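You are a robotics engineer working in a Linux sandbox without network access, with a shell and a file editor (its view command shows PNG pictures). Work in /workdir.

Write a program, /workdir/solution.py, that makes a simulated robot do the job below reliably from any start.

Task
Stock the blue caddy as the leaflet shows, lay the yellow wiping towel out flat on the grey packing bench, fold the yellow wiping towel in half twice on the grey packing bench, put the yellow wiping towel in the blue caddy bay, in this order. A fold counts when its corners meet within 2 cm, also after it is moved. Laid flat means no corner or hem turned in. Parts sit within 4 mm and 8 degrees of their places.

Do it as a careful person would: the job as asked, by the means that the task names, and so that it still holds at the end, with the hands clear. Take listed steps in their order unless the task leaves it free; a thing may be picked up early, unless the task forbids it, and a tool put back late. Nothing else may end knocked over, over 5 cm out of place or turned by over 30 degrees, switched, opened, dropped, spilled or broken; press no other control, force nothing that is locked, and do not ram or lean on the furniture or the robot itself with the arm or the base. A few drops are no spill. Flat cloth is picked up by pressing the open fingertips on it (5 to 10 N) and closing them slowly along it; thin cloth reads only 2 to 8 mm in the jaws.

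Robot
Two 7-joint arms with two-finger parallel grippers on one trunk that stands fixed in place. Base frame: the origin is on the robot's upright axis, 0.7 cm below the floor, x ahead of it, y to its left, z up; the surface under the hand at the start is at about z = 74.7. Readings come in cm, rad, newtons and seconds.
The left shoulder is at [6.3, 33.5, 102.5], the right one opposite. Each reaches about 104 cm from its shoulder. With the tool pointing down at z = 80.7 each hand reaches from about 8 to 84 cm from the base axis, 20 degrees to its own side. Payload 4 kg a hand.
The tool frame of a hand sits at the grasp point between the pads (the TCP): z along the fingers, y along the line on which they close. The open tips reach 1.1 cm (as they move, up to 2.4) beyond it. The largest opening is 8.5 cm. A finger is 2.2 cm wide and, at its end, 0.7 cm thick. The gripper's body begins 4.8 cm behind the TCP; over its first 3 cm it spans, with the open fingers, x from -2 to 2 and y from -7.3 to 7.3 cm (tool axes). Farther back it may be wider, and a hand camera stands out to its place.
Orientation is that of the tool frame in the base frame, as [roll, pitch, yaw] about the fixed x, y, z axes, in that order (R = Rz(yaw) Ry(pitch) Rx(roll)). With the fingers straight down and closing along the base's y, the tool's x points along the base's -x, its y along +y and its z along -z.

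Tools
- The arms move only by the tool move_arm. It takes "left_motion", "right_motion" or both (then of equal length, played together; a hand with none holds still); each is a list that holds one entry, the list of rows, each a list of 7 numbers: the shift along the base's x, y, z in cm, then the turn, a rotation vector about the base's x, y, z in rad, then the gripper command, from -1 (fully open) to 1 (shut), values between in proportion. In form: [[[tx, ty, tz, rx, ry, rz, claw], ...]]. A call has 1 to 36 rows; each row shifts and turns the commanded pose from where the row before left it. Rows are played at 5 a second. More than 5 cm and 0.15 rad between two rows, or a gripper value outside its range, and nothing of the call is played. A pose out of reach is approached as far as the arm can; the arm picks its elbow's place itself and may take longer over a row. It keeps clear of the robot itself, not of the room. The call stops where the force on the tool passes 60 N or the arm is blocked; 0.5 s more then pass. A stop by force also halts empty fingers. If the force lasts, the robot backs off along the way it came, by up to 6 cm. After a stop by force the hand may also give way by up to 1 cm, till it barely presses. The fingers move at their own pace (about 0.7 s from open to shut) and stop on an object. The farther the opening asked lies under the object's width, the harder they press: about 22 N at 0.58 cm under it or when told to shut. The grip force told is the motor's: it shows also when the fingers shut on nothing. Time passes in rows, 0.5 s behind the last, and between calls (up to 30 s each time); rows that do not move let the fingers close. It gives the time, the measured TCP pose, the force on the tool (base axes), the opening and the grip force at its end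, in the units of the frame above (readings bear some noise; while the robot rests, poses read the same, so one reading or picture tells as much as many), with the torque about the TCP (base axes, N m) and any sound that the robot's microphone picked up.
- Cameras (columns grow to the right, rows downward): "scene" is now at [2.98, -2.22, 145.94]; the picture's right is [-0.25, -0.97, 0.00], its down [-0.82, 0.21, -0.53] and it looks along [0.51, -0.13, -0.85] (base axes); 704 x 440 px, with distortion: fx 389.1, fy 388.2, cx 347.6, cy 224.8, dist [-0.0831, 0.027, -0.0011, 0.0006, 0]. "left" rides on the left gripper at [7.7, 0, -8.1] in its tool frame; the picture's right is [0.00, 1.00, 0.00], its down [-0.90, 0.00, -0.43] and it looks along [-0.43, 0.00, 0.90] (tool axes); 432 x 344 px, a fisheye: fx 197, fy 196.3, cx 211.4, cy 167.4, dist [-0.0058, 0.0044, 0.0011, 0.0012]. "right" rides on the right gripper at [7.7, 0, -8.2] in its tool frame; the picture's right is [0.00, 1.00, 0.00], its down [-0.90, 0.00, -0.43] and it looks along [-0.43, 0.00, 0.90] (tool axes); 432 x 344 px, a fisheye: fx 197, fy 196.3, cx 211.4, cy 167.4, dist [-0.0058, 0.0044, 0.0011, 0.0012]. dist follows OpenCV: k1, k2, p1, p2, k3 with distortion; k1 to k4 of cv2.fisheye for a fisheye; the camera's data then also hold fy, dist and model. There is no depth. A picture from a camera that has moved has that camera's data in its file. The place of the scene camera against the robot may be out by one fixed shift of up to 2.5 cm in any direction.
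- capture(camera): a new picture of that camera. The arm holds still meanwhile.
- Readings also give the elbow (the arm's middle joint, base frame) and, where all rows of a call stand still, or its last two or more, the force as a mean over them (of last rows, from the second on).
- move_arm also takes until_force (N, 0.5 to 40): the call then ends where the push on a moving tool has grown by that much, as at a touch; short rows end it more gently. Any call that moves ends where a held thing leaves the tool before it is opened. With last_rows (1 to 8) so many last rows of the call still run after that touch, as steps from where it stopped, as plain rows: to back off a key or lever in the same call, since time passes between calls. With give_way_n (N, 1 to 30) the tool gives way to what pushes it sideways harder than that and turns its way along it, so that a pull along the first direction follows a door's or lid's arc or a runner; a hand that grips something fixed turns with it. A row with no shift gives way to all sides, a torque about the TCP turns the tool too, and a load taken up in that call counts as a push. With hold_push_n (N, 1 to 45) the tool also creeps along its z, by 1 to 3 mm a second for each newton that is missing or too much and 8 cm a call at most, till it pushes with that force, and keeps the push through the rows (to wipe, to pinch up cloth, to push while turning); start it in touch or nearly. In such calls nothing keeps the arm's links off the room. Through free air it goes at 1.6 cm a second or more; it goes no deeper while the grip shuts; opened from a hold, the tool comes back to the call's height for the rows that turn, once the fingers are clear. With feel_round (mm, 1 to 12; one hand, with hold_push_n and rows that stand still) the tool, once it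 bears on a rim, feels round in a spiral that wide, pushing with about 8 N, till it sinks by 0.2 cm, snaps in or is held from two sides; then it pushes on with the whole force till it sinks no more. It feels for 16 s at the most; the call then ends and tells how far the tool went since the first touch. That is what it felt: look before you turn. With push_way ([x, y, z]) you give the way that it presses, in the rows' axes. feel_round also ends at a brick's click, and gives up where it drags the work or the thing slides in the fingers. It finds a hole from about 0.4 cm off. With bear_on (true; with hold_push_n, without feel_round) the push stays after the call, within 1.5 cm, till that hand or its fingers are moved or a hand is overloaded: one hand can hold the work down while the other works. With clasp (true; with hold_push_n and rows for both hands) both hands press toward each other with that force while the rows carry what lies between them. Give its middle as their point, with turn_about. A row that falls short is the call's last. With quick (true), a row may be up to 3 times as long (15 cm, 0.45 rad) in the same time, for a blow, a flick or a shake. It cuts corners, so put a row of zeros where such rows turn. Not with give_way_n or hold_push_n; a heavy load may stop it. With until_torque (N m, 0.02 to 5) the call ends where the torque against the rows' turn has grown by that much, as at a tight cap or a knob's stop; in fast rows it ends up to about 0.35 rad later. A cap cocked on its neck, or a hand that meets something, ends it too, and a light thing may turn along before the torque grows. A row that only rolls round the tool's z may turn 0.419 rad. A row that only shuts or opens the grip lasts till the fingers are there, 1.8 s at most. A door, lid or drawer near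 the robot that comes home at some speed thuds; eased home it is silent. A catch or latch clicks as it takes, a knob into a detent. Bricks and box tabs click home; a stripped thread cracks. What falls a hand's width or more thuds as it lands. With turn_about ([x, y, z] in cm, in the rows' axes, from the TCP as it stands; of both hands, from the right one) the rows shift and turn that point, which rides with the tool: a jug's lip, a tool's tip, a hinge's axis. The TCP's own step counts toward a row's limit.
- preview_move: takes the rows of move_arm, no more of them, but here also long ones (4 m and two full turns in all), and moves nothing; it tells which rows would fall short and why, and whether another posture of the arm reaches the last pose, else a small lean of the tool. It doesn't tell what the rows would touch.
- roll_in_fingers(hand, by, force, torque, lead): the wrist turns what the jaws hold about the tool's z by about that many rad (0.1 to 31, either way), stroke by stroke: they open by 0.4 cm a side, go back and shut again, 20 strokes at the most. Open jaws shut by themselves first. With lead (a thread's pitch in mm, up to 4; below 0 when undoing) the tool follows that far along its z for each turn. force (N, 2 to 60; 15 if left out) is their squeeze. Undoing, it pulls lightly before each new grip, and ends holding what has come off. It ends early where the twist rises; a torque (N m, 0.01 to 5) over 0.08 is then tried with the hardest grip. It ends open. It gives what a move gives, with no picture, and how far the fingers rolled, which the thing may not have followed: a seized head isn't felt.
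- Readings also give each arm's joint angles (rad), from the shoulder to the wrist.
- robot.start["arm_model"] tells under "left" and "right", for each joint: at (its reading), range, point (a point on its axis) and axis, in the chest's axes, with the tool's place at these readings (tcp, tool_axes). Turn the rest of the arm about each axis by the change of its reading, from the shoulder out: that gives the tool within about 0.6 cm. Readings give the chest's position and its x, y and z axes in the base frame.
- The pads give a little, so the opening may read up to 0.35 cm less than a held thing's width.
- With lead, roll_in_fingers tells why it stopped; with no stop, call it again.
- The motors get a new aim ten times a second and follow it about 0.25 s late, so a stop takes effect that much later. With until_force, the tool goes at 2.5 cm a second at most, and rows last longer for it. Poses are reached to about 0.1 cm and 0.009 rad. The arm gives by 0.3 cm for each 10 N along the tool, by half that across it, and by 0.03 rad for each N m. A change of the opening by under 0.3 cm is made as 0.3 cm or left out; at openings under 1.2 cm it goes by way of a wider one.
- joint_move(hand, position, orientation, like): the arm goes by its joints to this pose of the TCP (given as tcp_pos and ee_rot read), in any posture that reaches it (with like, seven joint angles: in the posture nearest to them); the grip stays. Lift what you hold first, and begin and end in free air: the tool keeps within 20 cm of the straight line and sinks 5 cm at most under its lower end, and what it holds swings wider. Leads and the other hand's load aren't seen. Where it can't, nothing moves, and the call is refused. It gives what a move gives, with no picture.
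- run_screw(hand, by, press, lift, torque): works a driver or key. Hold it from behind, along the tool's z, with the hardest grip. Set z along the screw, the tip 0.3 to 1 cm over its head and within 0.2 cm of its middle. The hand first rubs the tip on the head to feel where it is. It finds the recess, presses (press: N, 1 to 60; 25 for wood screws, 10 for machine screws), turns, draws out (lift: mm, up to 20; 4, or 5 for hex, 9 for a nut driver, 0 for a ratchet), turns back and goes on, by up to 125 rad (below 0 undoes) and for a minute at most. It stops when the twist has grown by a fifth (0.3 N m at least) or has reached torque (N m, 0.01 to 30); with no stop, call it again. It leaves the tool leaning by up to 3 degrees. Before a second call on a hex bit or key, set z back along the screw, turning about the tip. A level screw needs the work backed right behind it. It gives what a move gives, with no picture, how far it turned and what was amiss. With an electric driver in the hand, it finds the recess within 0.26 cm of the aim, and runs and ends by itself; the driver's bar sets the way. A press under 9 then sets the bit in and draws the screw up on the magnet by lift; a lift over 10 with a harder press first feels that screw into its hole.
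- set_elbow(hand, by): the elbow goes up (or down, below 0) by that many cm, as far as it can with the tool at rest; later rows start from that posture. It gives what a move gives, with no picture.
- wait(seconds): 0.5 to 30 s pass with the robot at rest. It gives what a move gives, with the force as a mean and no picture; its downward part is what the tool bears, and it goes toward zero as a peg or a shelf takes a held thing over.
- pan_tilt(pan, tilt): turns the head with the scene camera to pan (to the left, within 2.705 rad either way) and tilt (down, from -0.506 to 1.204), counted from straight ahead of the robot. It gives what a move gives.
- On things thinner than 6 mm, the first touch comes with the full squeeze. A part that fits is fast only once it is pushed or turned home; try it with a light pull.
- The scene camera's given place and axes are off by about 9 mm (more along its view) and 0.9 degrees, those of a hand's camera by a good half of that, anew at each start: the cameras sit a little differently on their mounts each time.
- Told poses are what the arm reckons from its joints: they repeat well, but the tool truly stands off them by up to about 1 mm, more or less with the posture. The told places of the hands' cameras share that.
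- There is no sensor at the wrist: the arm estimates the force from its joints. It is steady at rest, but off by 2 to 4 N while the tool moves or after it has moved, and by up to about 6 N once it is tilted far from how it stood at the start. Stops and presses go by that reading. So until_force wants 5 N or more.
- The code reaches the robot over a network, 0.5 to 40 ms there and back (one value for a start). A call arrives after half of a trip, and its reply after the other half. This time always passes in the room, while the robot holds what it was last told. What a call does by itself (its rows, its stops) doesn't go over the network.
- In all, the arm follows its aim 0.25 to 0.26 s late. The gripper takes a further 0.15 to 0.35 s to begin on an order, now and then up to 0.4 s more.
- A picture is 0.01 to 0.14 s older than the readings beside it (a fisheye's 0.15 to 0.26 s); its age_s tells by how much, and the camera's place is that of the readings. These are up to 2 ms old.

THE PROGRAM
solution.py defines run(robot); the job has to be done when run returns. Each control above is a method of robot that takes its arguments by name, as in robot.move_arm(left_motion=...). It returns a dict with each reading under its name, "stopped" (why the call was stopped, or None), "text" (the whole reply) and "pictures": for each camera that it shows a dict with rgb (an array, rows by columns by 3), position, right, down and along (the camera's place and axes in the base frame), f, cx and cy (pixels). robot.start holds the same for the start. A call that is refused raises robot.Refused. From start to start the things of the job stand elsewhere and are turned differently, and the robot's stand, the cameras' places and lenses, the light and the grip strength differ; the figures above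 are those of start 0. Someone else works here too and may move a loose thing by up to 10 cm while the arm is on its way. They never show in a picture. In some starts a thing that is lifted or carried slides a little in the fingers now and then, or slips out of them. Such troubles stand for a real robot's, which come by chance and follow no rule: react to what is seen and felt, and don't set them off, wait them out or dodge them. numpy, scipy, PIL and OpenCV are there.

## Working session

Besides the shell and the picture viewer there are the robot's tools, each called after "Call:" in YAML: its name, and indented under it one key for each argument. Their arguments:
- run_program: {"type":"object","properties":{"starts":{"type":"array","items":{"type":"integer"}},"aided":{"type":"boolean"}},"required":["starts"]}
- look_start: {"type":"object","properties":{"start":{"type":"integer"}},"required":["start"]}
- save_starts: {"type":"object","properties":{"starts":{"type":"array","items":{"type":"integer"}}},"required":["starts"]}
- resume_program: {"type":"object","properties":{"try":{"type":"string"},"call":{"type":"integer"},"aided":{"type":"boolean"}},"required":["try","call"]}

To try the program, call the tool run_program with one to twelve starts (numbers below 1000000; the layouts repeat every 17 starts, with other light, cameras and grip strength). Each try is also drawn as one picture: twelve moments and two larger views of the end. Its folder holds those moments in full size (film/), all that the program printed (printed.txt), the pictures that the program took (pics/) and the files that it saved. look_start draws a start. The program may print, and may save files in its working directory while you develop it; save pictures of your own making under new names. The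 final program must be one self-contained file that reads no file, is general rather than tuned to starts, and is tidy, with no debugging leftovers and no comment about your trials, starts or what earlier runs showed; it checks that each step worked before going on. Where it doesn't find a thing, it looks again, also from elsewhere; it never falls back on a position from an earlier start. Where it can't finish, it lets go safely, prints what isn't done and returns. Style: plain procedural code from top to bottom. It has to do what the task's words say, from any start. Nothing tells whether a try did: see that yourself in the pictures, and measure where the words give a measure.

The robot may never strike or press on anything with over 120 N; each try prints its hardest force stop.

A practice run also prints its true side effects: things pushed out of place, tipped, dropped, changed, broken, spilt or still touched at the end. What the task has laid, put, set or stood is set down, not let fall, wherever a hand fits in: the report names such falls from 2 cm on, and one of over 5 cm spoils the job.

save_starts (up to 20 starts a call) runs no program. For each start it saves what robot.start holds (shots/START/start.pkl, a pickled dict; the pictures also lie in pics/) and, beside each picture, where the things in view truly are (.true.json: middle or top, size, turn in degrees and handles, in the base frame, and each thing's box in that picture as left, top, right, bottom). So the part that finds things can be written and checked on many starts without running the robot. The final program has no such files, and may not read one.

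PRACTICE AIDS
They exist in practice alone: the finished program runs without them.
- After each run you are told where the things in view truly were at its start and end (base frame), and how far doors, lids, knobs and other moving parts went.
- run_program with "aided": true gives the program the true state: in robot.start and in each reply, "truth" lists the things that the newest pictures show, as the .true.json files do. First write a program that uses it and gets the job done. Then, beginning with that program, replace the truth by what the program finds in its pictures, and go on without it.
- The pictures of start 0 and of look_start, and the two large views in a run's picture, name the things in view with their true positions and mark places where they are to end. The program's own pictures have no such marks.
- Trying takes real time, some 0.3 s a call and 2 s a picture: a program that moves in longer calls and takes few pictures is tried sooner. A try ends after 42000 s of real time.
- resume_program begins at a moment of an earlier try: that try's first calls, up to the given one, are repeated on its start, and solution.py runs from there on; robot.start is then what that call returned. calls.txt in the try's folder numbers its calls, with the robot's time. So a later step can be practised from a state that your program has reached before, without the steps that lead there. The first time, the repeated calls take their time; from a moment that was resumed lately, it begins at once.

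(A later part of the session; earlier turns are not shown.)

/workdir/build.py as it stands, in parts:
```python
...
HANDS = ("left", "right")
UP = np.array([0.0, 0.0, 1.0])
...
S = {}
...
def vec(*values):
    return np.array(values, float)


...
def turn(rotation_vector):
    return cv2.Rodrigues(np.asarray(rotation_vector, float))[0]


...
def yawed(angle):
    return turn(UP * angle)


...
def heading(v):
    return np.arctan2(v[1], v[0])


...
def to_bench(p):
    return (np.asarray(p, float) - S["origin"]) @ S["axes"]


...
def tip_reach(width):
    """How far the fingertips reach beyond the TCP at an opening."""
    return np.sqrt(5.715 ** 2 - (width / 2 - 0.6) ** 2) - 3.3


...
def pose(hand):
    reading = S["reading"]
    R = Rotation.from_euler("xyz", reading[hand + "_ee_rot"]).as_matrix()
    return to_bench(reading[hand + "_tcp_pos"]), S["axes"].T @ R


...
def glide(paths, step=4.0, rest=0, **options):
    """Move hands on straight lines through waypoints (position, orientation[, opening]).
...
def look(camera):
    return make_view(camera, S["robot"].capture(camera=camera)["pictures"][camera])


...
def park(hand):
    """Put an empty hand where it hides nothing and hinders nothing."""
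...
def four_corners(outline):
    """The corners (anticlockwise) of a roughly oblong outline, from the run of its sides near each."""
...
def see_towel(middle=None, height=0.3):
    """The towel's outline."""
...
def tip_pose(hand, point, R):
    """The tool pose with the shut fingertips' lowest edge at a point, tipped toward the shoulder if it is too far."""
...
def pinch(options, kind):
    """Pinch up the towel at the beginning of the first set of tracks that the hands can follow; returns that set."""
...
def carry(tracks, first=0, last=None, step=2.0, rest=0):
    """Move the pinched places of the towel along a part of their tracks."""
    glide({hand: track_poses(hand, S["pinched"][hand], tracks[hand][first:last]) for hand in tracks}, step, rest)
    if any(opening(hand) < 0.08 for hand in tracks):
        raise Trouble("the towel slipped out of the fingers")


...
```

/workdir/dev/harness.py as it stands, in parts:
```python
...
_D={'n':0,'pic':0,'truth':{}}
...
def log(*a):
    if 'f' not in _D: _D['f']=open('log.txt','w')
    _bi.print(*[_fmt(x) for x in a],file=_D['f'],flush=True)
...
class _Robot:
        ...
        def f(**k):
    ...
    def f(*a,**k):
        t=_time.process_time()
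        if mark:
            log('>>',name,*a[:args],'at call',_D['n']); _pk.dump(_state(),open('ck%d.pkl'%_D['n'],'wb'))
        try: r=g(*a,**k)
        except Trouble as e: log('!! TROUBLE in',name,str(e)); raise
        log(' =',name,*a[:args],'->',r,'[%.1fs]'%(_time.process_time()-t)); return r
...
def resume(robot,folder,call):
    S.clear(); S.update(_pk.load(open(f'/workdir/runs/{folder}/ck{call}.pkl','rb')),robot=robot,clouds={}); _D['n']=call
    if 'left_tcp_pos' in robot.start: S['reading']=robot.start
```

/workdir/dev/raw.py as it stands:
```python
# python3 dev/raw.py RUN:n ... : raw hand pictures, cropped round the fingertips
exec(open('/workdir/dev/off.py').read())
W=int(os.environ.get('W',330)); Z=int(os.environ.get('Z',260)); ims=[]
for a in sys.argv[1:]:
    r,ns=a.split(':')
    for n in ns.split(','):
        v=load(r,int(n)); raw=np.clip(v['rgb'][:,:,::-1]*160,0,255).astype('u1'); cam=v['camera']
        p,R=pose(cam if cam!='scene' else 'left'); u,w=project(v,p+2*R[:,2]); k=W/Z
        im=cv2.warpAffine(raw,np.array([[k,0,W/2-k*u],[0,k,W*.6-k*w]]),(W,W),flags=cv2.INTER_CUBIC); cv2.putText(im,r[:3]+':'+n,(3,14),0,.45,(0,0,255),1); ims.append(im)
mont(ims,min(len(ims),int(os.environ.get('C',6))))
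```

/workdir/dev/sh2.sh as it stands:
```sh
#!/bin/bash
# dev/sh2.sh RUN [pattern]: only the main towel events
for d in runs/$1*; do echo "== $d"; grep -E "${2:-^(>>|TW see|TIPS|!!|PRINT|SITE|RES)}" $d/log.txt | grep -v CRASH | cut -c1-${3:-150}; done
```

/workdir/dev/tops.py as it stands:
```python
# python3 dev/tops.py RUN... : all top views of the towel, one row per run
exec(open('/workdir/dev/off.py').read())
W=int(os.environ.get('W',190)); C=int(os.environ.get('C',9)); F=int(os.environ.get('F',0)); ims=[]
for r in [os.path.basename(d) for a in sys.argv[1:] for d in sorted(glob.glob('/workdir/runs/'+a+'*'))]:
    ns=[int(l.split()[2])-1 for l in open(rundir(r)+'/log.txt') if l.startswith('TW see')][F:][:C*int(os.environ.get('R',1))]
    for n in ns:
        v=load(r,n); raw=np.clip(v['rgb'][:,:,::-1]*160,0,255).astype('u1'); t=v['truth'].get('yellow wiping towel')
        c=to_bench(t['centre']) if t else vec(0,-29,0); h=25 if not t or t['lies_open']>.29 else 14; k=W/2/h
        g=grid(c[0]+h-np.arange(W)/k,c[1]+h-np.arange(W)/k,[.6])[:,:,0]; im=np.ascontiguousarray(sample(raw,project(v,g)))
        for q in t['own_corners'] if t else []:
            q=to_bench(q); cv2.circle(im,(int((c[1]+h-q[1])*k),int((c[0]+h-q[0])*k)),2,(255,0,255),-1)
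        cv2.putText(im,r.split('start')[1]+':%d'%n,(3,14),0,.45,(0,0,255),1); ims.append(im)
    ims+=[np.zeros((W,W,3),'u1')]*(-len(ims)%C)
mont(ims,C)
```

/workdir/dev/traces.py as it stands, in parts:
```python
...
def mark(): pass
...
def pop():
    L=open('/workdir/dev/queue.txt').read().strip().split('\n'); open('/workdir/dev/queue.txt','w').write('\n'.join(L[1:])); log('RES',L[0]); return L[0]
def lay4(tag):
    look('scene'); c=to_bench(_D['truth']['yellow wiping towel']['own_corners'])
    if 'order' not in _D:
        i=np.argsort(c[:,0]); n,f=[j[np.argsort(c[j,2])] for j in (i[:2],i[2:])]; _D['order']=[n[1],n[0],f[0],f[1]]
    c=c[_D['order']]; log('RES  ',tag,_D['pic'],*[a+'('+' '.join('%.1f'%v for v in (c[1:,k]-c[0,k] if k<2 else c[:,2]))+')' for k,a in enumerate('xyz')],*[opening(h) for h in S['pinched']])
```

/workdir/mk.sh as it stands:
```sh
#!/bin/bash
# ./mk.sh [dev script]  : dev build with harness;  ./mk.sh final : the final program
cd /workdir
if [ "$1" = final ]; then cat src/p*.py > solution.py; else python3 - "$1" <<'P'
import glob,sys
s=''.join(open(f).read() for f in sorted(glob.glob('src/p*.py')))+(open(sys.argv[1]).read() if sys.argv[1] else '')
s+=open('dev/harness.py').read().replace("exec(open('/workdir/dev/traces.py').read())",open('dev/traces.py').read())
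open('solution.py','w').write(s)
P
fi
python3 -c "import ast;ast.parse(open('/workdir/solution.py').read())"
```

View /workdir/v/a.png

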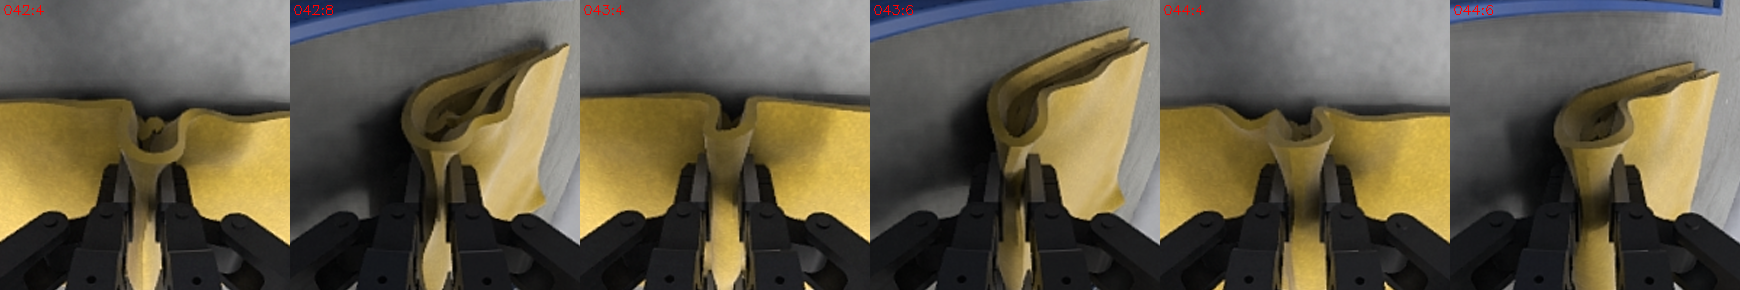

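```bash
cd /workdir
cat > dev/d6.py <<'P'
def fold_second(outline):
    c=four_corners(outline); k=np.argmin((c+np.roll(c,-1,0))[:,0]); NL,NR,FR,FL=np.roll(c,-k,0)
    ax=yawed(heading(FL+FR-NL-NR)); f=S['f']; tr={}
    for h,a,b,s in (('left',NL,FL,-1),('right',NR,FR,1)):
        a=a+ax@vec(f,s*S['inset'],0); b=b+ax@vec(-f+S['over'],s*S['inset'],0)
        tr[h]=[(a+u*(b-a)+z*UP,ax@turn([0,S['tip']*t,0])) for u,z,t in ((0,0,0),(.12,5,.2),(.45,9.5,.7),(.75,7,1),(1,S['z'],1))]
    lay4('before'); pinch([tr],(S['w'],True,(.3,2))); log('RES',*[x for h,g in S['pinched'].items() for x in (h[0],g)]); lay4('pinch'); look('left')
    carry(tr,1,step=1.3); lay4('laid'); look('left')
    def go(L,step=1.0):
        P={}
        for h in HANDS:
            e,A=tr[h][-1]; P[h]=[]
            for dx,z,w in L:
                p,R=tip_pose(h,e*[1,1,0]+dx*ax[:,0]+z*UP,A@S['pinched'][h]); y=R[:,1]*np.sign(R[:,1]@ax[:,0])
                P[h].append((p+y*w/2+(tip_reach(0)-tip_reach(w))*R[:,2],R,w))
        glide(P,step,rest=2)
    for L in S['wipe']: go(L); look('left')
    glide({h:[(pose(h)[0]+14*UP,pose(h)[1])] for h in HANDS}); S['pinched'].clear(); park('right')
def dev_run(robot):
    _D['film']=False; P=dict(f=6,w=5.8,inset=2.3,over=0,z=2.5,tip=0,wipe=[[(0,2.5,2),(-1,2.6,3.5),(-3.5,3,4)],[(1,2.6,4)],[(4,2.4,4)],[(9,2.4,4)]]); ck,q=eval(pop()); P.update(q)
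    resume(robot,*ck); S.update(P); S.setdefault('false corners',[])
    look('scene'); c=to_bench(_D['truth']['yellow wiping towel']['own_corners']); i=np.argsort(c[:,0]); n,f=[j[np.argsort(c[j,2])] for j in (i[:2],i[2:])]; _D['order']=[f[0],f[1],n[1],n[0]]
    fold_second(S['towel']); see_towel(S['site']+vec(8,0,0),1.4); lay4('end'); log('RES slid',to_bench(_D['truth']['yellow wiping towel']['own_corners'][f[0]])-c[f[0]]); mark()
P
echo "('041_start15',155),dict()" > dev/queue.txt; ./mk.sh dev/d6.py
```

```text
(no output)
```

Call:
resume_program:
  try: "041_start15"
  call: 155
  aided: true

```text
start 15: the program ran to its end; ended at 421 s after 28 calls; force stops 0; side effects: none; picture: runs/045_start15/film.png
truly, at the start (base frame, cm): soda wash bottle middle [89.5, 31.2, 80.1], turned -5.0 degrees; top-up water bottle middle [71.9, 26.2, 81.6], turned -98.0 degrees; terminal grease tub middle [65.0, 34.8, 77.5], turned -98.0 degrees; bulb hydrometer middle [64.0, 27.2, 82.0], turned -98.0 degrees; spare fuse tube middle [46.5, 42.1, 77.7], turned 99.0 degrees; plus post adapter middle [84.5, 33.8, 76.7], turned 145.0 degrees; minus post adapter middle [42.5, 34.7, 76.7], turned 12.0 degrees; terminal brush middle [42.0, 27.8, 78.6], turned -98.0 degrees; yellow wiping towel middle [55.2, -15.7, 76.2], its own corners [[53.0, -19.2, 74.6], [45.3, -13.1, 74.6], [52.9, -6.7, 76.6], [62.5, -28.6, 74.6]], 30% lying open; grey packing bench top [72.5, -29.3, 74.3], turned -98.0 degrees; blue caddy bay top [52.7, 10.9, 74.8], turned -98.0 degrees; supplies stand middle [60.5, 31.5, 75.3], turned -98.0 degrees; blue call-out caddy middle [58.2, 10.2, 76.1], turned -98.0 degrees; blue work t-shirt middle [51.5, -47.9, 78.4], its own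 corners (two of the hem, then the upper outer ends) [[57.6, -35.1, 74.5], [53.2, -48.2, 74.4], [45.0, -38.4, 74.6], [60.2, -42.1, 74.4]], the middle of its top edge [48.8, -61.6, 75.2], 13% lying open
truly, at the end (base frame, cm): soda wash bottle middle [89.5, 31.2, 80.1], turned -5.0 degrees; top-up water bottle middle [71.9, 26.2, 81.6], turned -98.0 degrees; bulb hydrometer middle [64.0, 27.2, 82.0], turned -98.0 degrees; plus post adapter middle [84.5, 33.8, 76.7], turned 145.0 degrees; terminal brush middle [42.0, 27.8, 78.6], turned -98.0 degrees; yellow wiping towel middle [62.2, -20.4, 75.5], its own corners [[71.2, -13.2, 76.3], [68.5, -14.2, 77.0], [70.9, -13.9, 74.6], [70.6, -12.6, 75.4]], 27% lying open; grey packing bench top [72.5, -29.3, 74.3], turned -98.0 degrees; blue caddy bay top [52.7, 10.9, 74.8], turned -98.0 degrees; blue call-out caddy middle [58.1, 10.2, 76.1], turned -98.0 degrees; blue work t-shirt middle [51.4, -47.8, 78.4], its own corners (two of the hem, then the upper outer ends) [[56.8, -33.7, 74.5], [53.2, -48.2, 74.5], [45.0, -38.3, 74.6], [60.2, -42.1, 74.4]], the middle of its top edge [48.8, -61.6, 75.2], 13% lying open; call-out leaflet middle [108.3, 12.5, 87.6], turned -98.0 degrees
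CRASH Trouble('a pose was out of reach')
```

```bash
cd /workdir; dev/sh2.sh 045 '^(!!|PRINT|RES)' | grep -v "^RES pinch [lr]"; rm -f v/a.png; W=250 Z=220 C=7 python3 dev/raw.py 045:5,7,8,9,10,11; cp v/a.png v/b.png; W=250 python3 dev/tops.py 045;  python3 -c "
import cv2,numpy as np
a=cv2.imread('v/a.png');b=cv2.imread('v/b.png');cv2.imwrite('v/a.png',np.hstack([b,a[:,:250]]))"
```

```text
== runs/045_start15
RES ('041_start15',155),dict()
RES before 2 x(-0.3 -34.0 -33.5) y(1.4 1.3 0.2) z(0.4 1.1 0.9 0.4)
RES r R(90,16,0) l R(-90,-0,0)
RES pinch 4 x(-0.4 -28.6 -28.5) y(1.4 1.0 -0.5) z(0.4 1.1 1.4 0.7) 1.33 0.81
RES laid 6 x(-0.5 -6.5 -6.3) y(1.4 0.9 -0.6) z(0.4 1.1 2.9 2.3) 1.07 0.81
!! NOTE 183 left hand out of reach, approached as far as the arm can: row 5 (row 5: joint 4 at its end (1 is at the shoulder); short by 1.3 cm and 0.0
!! TROUBLE in fold_second a pose was out of reachTraceback (most recent call last):
  File "/workdir/dev/tops.py", line 14, in <module>
    mont(ims,C)
    ~~~~^^^^^^^
  File "/workdir/dev/mont.py", line 5, in mont
    h=max(i.shape[0] for i in ims); w=max(i.shape[1] for i in ims)
ValueError: max() iterable argument is empty
```

View /workdir/v/a.png

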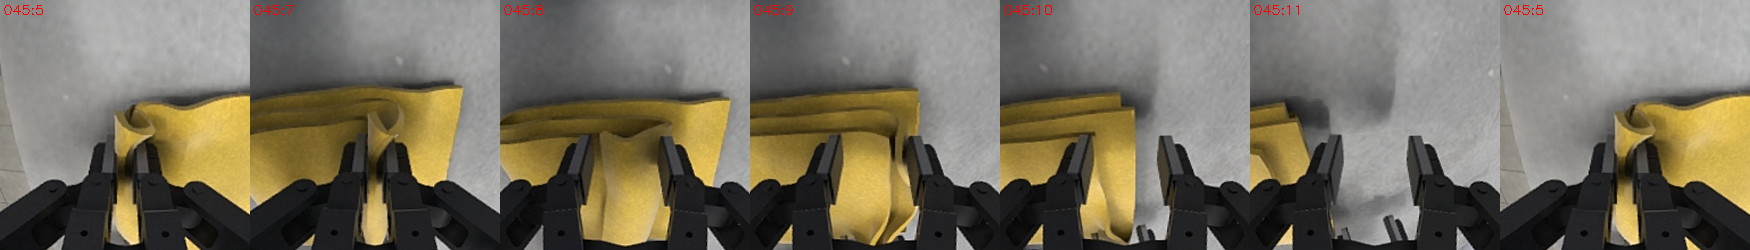

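```bash
cd /workdir && ls && ls src dev && wc -l src/*.py && cat mk.sh
```

```text
build.py
dev
mk.sh
pics
runs
shots
solution.py
src
start0
t.py
t2.py
tab.py
v
dev:
base0.py
cal.pkl
common.py
d1.py
d2.py
d3.py
d4.py
d5.py
d6.py
e1.py
e10.py
e2.py
e3.py
e4.py
e5.py
e6.py
e7.py
e8.py
e9.py
fit_caddy_geometry.py
harness.py
hv.py
kin0.py
lib0.py
mont.py
off.py
ov.py
p7_old.py
p8_old.py
prep.py
pv.py
queue.txt
raw.py
sh2.sh
show.sh
tops.py
traces.py
tt.py
tv.py

src:
p1_head.py
p2_arm.py
p3_cam.py
p4_room.py
p5_items.py
p6_stock.py
p7_towel.py
p8a_handle.py
p8b_lay.py
p8c_fold.py
p9_run.py
  143 src/p1_head.py
  273 src/p2_arm.py
  186 src/p3_cam.py
  249 src/p4_room.py
  228 src/p5_items.py
  270 src/p6_stock.py
  101 src/p7_towel.py
  191 src/p8a_handle.py
  131 src/p8b_lay.py
  101 src/p8c_fold.py
   13 src/p9_run.py
 1886 total
#!/bin/bash
# ./mk.sh [dev script]  : dev build with harness;  ./mk.sh final : the final program
cd /workdir
if [ "$1" = final ]; then cat src/p*.py > solution.py; else python3 - "$1" <<'P'
import glob,sys
s=''.join(open(f).read() for f in sorted(glob.glob('src/p*.py')))+(open(sys.argv[1]).read() if sys.argv[1] else '')
s+=open('dev/harness.py').read().replace("exec(open('/workdir/dev/traces.py').read())",open('dev/traces.py').read())
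open('solution.py','w').write(s)
P
fi
python3 -c "import ast;ast.parse(open('/workdir/solution.py').read())"
```

```bash
cd /workdir && cat src/p1_head.py src/p2_arm.py
```

```text
"""Stock the call-out caddy, then lay out, fold and stow the yellow towel.

Lengths are in cm, angles in rad unless a name says degrees.  All planning is
done in the bench frame, which is measured anew at every start: its origin is
on the bench top under the caddy's middle, x runs from the bay to the holes,
y to the left and z up.
"""
import contextlib
import itertools

import cv2
import numpy as np
from scipy.spatial.transform import Rotation

HANDS = ("left", "right")
UP = np.array([0.0, 0.0, 1.0])
WIDEST = 8.5
NOMINAL_BENCH_HEIGHT = 74.2

# The caddy in its own axes: half size, heights, and where the insert begins.
CADDY_HALF = (16.5, 11.1)
CADDY_FLOOR, INSERT_TOP, CADDY_RIM, INSERT_FRONT, BAY_MIDDLE = 0.5, 3.13, 3.6, 5.17, -5.6
STAND_HALF, STAND_TOP = (15.5, 7.2), 1.9

# The leaflet's steps in order: each part and its hole (x, y, radius seen from above).
HOLES = {
    "hydrometer": (13.15, 2.19, 1.08),
    "water bottle": (13.15, 7.55, 2.47),
    "grease tub": (13.15, -7.9, 2.3),
    "soda bottle": (13.15, -2.7, 2.1),
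    "minus adapter": (7.56, 2.6, 1.58),
    "plus adapter": (7.56, 7.6, 1.14),
    "fuse tube": (7.56, -7.9, 1.39),
    "brush": (7.56, -2.7, 1.6),
}

# All parts are round: (height, radius, colour of the face that ends there), from the foot up.
PROFILES = {
    "hydrometer": [(0, 0.98, "white"), (4.6, 0.98, "white"), (5.8, 0.97, "green"), (7.0, 0.97, "yellow"),
                   (8.2, 0.98, "red"), (10.1, 1.0, "white"), (10.1, 1.12, "red"), (11.9, 1.81, "red"),
                   (13.75, 1.39, "red"), (14.4, 0, "red")],
    "water bottle": [(0, 2.38, "white"), (10.25, 2.42, "white"), (11.8, 1.16, "white"), (13.42, 1.17, "blue"),
                     (13.42, 0, "blue")],
    "grease tub": [(0, 2.06, "green"), (5.33, 2.21, "green"), (5.33, 0, "green")],
    "soda bottle": [(0, 1.92, "yellow"), (8.1, 1.97, "yellow"), (9.83, 1.13, "yellow"), (11.4, 1.16, "black"),
                    (11.4, 0, "black")],
    "minus adapter": [(0, 1.0, "black"), (2.97, 1.06, "black"), (2.97, 0.88, "black"), (4.75, 0.8, "brass"),
                      (4.75, 0, "brass")],
    "plus adapter": [(0, 1.0, "red"), (2.97, 1.07, "red"), (2.97, 0.88, "red"), (4.77, 0.81, "brass"),
                     (4.77, 0, "brass")],
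    "fuse tube": [(0, 1.16, "orange"), (6.64, 1.31, "orange"), (6.64, 0, "orange")],
    "brush": [(0, 1.44, "steel"), (4.0, 1.48, "steel"), (4.0, 1.38, "steel"), (8.0, 1.32, "steel"),
              (8.6, 1.02, "steel"), (8.6, 0, "steel")],
}

# Colours as the shares of red and green (each with its spread) and a range of
# brightness, where the room's grey has the brightness 1.
COLOURS = {
    "red": (0.59, 0.09, 0.22, 0.04, 0.25, 3.0),
    "orange": (0.56, 0.055, 0.305, 0.022, 0.3, 3.0),
    "brass": (0.495, 0.045, 0.37, 0.02, 0.3, 3.0),
    "yellow": (0.475, 0.05, 0.4, 0.025, 0.4, 3.0),
    "towel": (0.52, 0.085, 0.385, 0.035, 0.12, 3.0),
    "green": (0.27, 0.06, 0.47, 0.06, 0.2, 3.0),
    "blue": (0.19, 0.055, 0.3, 0.04, 0.3, 3.0),
    "wood": (0.42, 0.035, 0.338, 0.02, 0.4, 3.0),
    "black": (0.34, 0.08, 0.333, 0.05, 0.0, 0.4),
    "white": (0.333, 0.035, 0.333, 0.025, 0.7, 3.0),
    "steel": (0.337, 0.07, 0.333, 0.03, 0.35, 3.0),
    "insert": (0.33, 0.03, 0.333, 0.02, 0.3, 0.8),
}

# What has been measured so far; filled in by run().
S = {}


class Trouble(Exception):
    """A step did not work out."""


class Slip(Trouble):
    """The fingers lost what they held."""


# ---------------------------------------------------------------- geometry

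def vec(*values):
    return np.array(values, float)


def length(v):
    return np.sqrt(np.sum(np.square(v), -1))


def unit(v):
    v = np.asarray(v)
    return v / (length(v)[..., None] + 1e-9)


def turn(rotation_vector):
    return cv2.Rodrigues(np.asarray(rotation_vector, float))[0]


def turn_of(matrix):
    return Rotation.from_matrix(matrix).as_rotvec()


def yawed(angle):
    return turn(UP * angle)


def wrapped(angle):
    return (angle + np.pi) % (2 * np.pi) - np.pi


def heading(v):
    return np.arctan2(v[1], v[0])


def tool_down(yaw_degrees, lean_degrees=0.0):
    """Tool orientation with level jaws.  At yaw 0 the camera is on the -x side;
    a positive lean tips the wrist toward the camera's side."""
    lean = turn([0.0, -np.radians(lean_degrees), 0.0])
    return yawed(np.radians(yaw_degrees)) @ lean @ np.diag([-1.0, 1.0, -1.0])


def circle(count):
    angles = np.arange(count) * 2 * np.pi / count
    return np.c_[np.cos(angles), np.sin(angles)]


def grid(*axes):
    return np.stack(np.meshgrid(*axes, indexing="ij"), -1).astype(float)


def to_base(p):
    return S["origin"] + p @ S["axes"].T


def to_bench(p):
    return (np.asarray(p, float) - S["origin"]) @ S["axes"]


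# -------------------------------------------------------------------- arms

FINGER_BLOCKS = 9
ARM_RADIUS, AMPLE_ROOM = 6.5, 3.0
TALLEST, CLEAR_HEIGHT = 15.0, 21.0
SWIVELS = (0.0, 0.4, -0.4, 0.8, -0.8, 1.2, -1.2)
CHEST_FRONT = 11.0

# The hand as balls (x, y, z in tool axes, radius), for keeping the arms apart.
HAND_BALLS = np.array([(0, 2.3, -0.5, 1.8), (0, -2.3, -0.5, 1.8), (0, 4, -5, 2.4), (0, -4, -5, 2.4), (0, 4, -8.5, 2.8),
                       (0, -4, -8.5, 2.8), (0, 0, -8, 3), (0, 0, -13, 4.2), (0, 0, -19, 4.4), (0, 0, -25, 5),
                       (8.4, 0, -10, 2.8), (6, 2.5, -16, 3.3), (6, -2.5, -16, 3.3), (-4.4, 0, -11, 2.3)])


def prism(half_width, outline, middle=0.0):
    """Corners of a block with the given (y, z) outline, in tool axes."""
    return np.array([(middle + s * half_width, y, z) for s in (-1, 1) for y, z in outline])


def oblong(half_width, low, high):
    return [(-half_width, low), (half_width, low), (half_width, high), (-half_width, high)]


def tip_reach(width):
    """How far the fingertips reach beyond the TCP at an opening."""
    return np.sqrt(5.715 ** 2 - (width / 2 - 0.6) ** 2) - 3.3


def hand_blocks(width):
    """The hand as convex blocks; the first FINGER_BLOCKS show in its own camera."""
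    w, tip = width / 2, tip_reach(width)
    knuckle = (6.3 + 0.28 * w - 0.025 * w * w, -6.6 - 0.72 * w)
    blocks = []
    for s in (-1, 1):
        for half_width, outline in (
                (1.1, [(w, tip), (w + 0.75, tip), (w + 1.3, tip - 1.2), (w + 1.3, tip - 4.5), (w, tip - 4.5)]),
                (1.4, [(w + 0.3, tip - 4.1), (w + 3.1, tip - 4.7), (w + 3.2, tip - 5.8), (w + 0.3, tip - 5.6)]),
                (1.5, [(w + 1.9, tip - 5.2), (w + 3.2, tip - 4.9), knuckle, (3.6, -9.0)]),
                (2.0, [(w + 0.1, tip - 4.4), (w + 1.4, tip - 4.6), (2.2, -8.2), (0.5, -7.8)])):
            blocks.append(prism(half_width, [(s * y, z) for y, z in outline]))
    blocks.append(prism(1.9, [(-2.2, -5.2), (2.2, -5.2), (4.2, -8.6), (3.8, -11.0), (-3.8, -11.0), (-4.2, -8.6)]))
    blocks.append(prism(1.7, oblong(1.6, -12.0, -8.2), 8.4))
    blocks.append(prism(1.8, oblong(1.2, -13.2, -10.8), 5.3))
    blocks.append(prism(1.3, oblong(1.8, -12.8, -8.8), -4.4))
    blocks.append(prism(2.5, oblong(4.8, -18.0, -14.2), 6.0))
    for radius, low, high in ((3.9, -16.0, -10.6), (4.2, -26.0, -16.0), (6.0, -36.0, -26.0)):
        blocks.append(np.array([(radius * x, radius * y, z) for z in (low, high) for x, y in circle(10)]))
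    return blocks


def hand_cloud(width):
    """Points all over the hand, in tool axes."""
    key = round(2 * width)
    if key not in S["clouds"]:
        blocks = hand_blocks(key / 2)
        t = np.linspace(0, 1, 7)[:, None, None, None]
        points = np.vstack(blocks + [(t * b[:, None] + (1 - t) * b[None]).reshape(-1, 3) for b in blocks])
        cell = np.select([points[:, 2] > -2.5, points[:, 2] > -14], [0.7, 1.3], 2.6)[:, None]
        kept = np.unique(np.c_[np.floor(points / cell), cell], axis=0, return_index=True)[1]
        S["clouds"][key] = points[kept]
    return S["clouds"][key]


def pose(hand):
    reading = S["reading"]
    R = Rotation.from_euler("xyz", reading[hand + "_ee_rot"]).as_matrix()
    return to_bench(reading[hand + "_tcp_pos"]), S["axes"].T @ R


def opening(hand):
    return S["reading"][hand + "_grip_width"]


def joint_angles(hand):
    return np.array(S["reading"][hand + "_joint angles"], float)


def shoulder(hand):
    return arm_frames(hand, joint_angles(hand))[2][1]


def arm_frames(hand, q):
    """The TCP's pose and the joints' places and axes at the joint angles q."""
    model = S["arms"][hand]
    R, t, joints, axes = S["axes"].T, to_bench(S["reading"]["chest position"]), [], []
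    for point, axis, angle in zip(model["point"], model["axis"], q - model["at"]):
        joints.append(R @ point + t)
        axes.append(R @ axis)
        step = turn(axis * angle)
        R, t = R @ step, t + R @ (point - step @ point)
    return R @ model["tcp"] + t, R @ model["tool_axes"].T, np.array(joints), np.array(axes)


def solve_arm(hand, q, p, R, free=(0, 1, 2, 3, 4, 5, 6)):
    """Joint angles near q for a pose, or None."""
    q, free = np.array(q, float), list(free)
    for _ in range(25):
        at, axes_now, joints, axes = arm_frames(hand, q)
        error = np.r_[(p - at) / 40, cv2.Rodrigues(R @ axes_now.T)[0][:, 0]]
        if length(error) < 0.002:
            return q
        slopes = np.vstack([np.cross(axes, at - joints).T / 40, axes.T])[:, free]
        step = slopes.T @ np.linalg.solve(slopes @ slopes.T + 0.002 * np.eye(6), error)
        q[free] += step / max(1, np.abs(step).max() / 0.5)
    return None


def posture(hand, p, R, swivel):
    """Elbow-up joint angles for a pose, with the third joint at swivel, or None."""
    model = S["arms"][hand]
    wrist = to_base(p - 31 * R[:, 2]) - model["point"][1]
    q = vec(heading(wrist) * np.sign(model["axis"][0, 2]), 0.5, 0, 1.5, 0, 1.1, 0)
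    _, axes_now, _, axes = arm_frames(hand, q)
    q[6] = heading(R[:, 0] @ axes_now) * np.sign(axes[6] @ axes_now[:, 2])
    for angle in (0.0, swivel):
        q[2] = angle
        q = solve_arm(hand, q, p, R, (0, 1, 3, 4, 5, 6))
        if q is None:
            return None
    return wrapped(q)


def arm_ease(hand, q):
    """The arm's room in cm: from the wall, the bench, the chest and (scaled) from its joints' ends."""
    if q is None:
        return -np.inf
    joints = arm_frames(hand, q)[2]
    low, high = S["arms"][hand]["range"].T
    return min(S["wall"] - joints[3:5, 1].max() - ARM_RADIUS, joints[3:5, 2].min() - TALLEST - ARM_RADIUS,
               to_base(joints[5])[0] - CHEST_FRONT - ARM_RADIUS,
               25 * np.minimum(q - low, high - q).min() - 1, 15 * (q[3] - 0.4), 20 * (abs(q[5]) - 0.15))


def arm_balls(hand, q):
    """Hand and forearm as balls (x, y, z, radius)."""
    p, R, joints, _ = arm_frames(hand, q)
    return np.r_[np.c_[p + HAND_BALLS[:, :3] @ R.T, HAND_BALLS[:, 3]],
                 np.c_[np.linspace(joints[3], joints[5], 7), [ARM_RADIUS] * 7]]


def other_arm(hand):
    other = HANDS[hand == "left"]
    return arm_balls(other, joint_angles(other))


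def ball_room(first, second):
    """The least gap between two sets of balls, or between two series of such sets."""
    first, second = np.asarray(first)[..., :, None, :], np.asarray(second)[..., None, :, :]
    return np.min(length(first[..., :3] - second[..., :3]) - first[..., 3] - second[..., 3])


def between(start, end, step=4.0, turn_step=0.13):
    """Evenly spaced poses on the straight way from one pose to another."""
    shift, rotation = end[0] - start[0], turn_of(end[1] @ start[1].T)
    count = int(max(length(shift) / step, length(rotation) / turn_step)) + 1
    return [(start[0] + shift * k / count, turn(rotation * k / count) @ start[1]) for k in range(1, count + 1)]


def path_ease(hand, q, poses, balls=None):
    """The least room that the arm has, also from some balls, on straight ways through the poses, beginning at q."""
    least = arm_ease(hand, q)
    for start, end in zip(poses, poses[1:]):
        for p, R in between(start, end, 6.0, 0.25):
            if least < 0:
                return least
            q = solve_arm(hand, q, p, R)
            least = min(least, arm_ease(hand, q))
            if balls is not None and q is not None:
                least = min(least, ball_room(arm_balls(hand, q), balls))
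    return least


def best_posture(hand, poses):
    """Joint angles at the first pose from which the arm can go through all, and its room."""
    best = None, -np.inf
    for swivel in SWIVELS:
        q = posture(hand, *poses[0][:2], swivel)
        best = max(best, (q, path_ease(hand, q, poses)), key=lambda option: option[1])
        if best[1] > AMPLE_ROOM + 1:
            break
    return best


def command(name, **arguments):
    robot = S["robot"]
    try:
        S["reading"] = getattr(robot, name)(**arguments)
    except robot.Refused as refusal:
        raise Trouble(f"{name} was refused: {refusal}") from None
    return S["reading"]["stopped"]


def glide(paths, step=4.0, rest=0, **options):
    """Move hands on straight lines through waypoints (position, orientation[, opening]).

    With until_force, returns whether the move ended at a touch.
    """
    at, rows = {hand: pose(hand) for hand in paths}, {hand: [] for hand in paths}
    for waypoints in zip(*paths.values()):
        count = max(len(between(at[hand], goal, step)) for hand, goal in zip(paths, waypoints))
        shares = np.r_[0.3, 0.7, np.ones(count - 2), 0.7, 0.3] if count > 2 else np.ones(count)
        for hand, goal in zip(paths, waypoints):
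            S["jaws"][hand] = goal[2] if len(goal) > 2 else S["jaws"][hand]
            change = np.ravel([goal[0] - at[hand][0], turn_of(goal[1] @ at[hand][1].T)] @ S["axes"].T) / count
            rows[hand] += [np.r_[share * change, 1 - 2 * S["jaws"][hand] / WIDEST].tolist() for share in shares]
            at[hand] = goal
    for hand in paths:
        rows[hand] += [[0.0] * 6 + rows[hand][-1][6:]] * rest
    for first in range(0, len(rows[hand]), 36):
        stopped = command("move_arm", **{h + "_motion": [rows[h][first:first + 36]] for h in paths}, **options)
        if stopped and "as much as was asked" in stopped:
            return True
        if stopped:
            raise (Slip if "left the tool" in stopped else Trouble)(f"a move was stopped: {stopped}")
        if "out of reach" in S["reading"]["text"]:
            raise Trouble("a pose was out of reach")
    if any(length(pose(hand)[0] - at[hand][0]) > 1.5 for hand in paths):
        raise Trouble("a hand fell short")
    return False


def shift_hand(hand, by, step=4.0, **options):
    p, R = pose(hand)
    return glide({hand: [(p + by, R)]}, step, **options)


def set_jaws(hands, *widths):
    glide({hand: [(*pose(hand), width) for width in widths] for hand in hands}, rest=1)


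def hand_room(poses, width=WIDEST):
    """The least distance between the hand and its surroundings over some poses."""
    return min(room_distance(p + hand_cloud(width) @ R.T).min() for p, R in poses)


def swing_room(hand, start, end):
    """The least room that hand and arm have on an even move of all joints."""
    way = np.linspace(start, end, int(np.abs(end - start).max() / 0.12) + 3)[1:-1]
    return min(hand_room([arm_frames(hand, q)[:2] for q in way], opening(hand)),
               min(S["wall"] - ARM_RADIUS - arm_frames(hand, q)[2][3, 1] for q in way))


def swing(hand, q, p, R):
    angles = Rotation.from_matrix(S["axes"] @ R).as_euler("xyz")
    stopped = command("joint_move", hand=hand, position=to_base(p).tolist(), orientation=angles.tolist(),
                      like=q.tolist())
    if stopped:
        raise Trouble(f"a move was stopped: {stopped}")


def travel(hand, poses):
    """Take an empty hand through free air to the first pose, in a posture that suits all of them."""
    here, goal = pose(hand), poses[0][:2]
    q, ease = best_posture(hand, poses)
    if ease < 0:
        raise Trouble(f"the {hand} hand cannot reach {np.round(goal[0])}")
    needed = min(hand_room([here, goal], opening(hand)) - 0.3, 1.5)
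    if (path_ease(hand, joint_angles(hand), [here] + poses) >= min(ease, AMPLE_ROOM) - 0.5
            and path_ease(hand, joint_angles(hand), [here, goal], other_arm(hand)) > 0
            and hand_room(between(here, goal), opening(hand)) > needed):
        glide({hand: [goal]}, rest=1)
        return
    if swing_room(hand, joint_angles(hand), q) < min(needed, ease):
        detour = vec(-4, 0 if hand == "left" else -35, 32), tool_down(150)
        swing(hand, best_posture(hand, [detour])[0], *detour)
    swing(hand, q, *goal)


def rise(hand, height=CLEAR_HEIGHT):
    if pose(hand)[0][2] < height - 0.5:
        shift_hand(hand, UP * (height - pose(hand)[0][2]))
```

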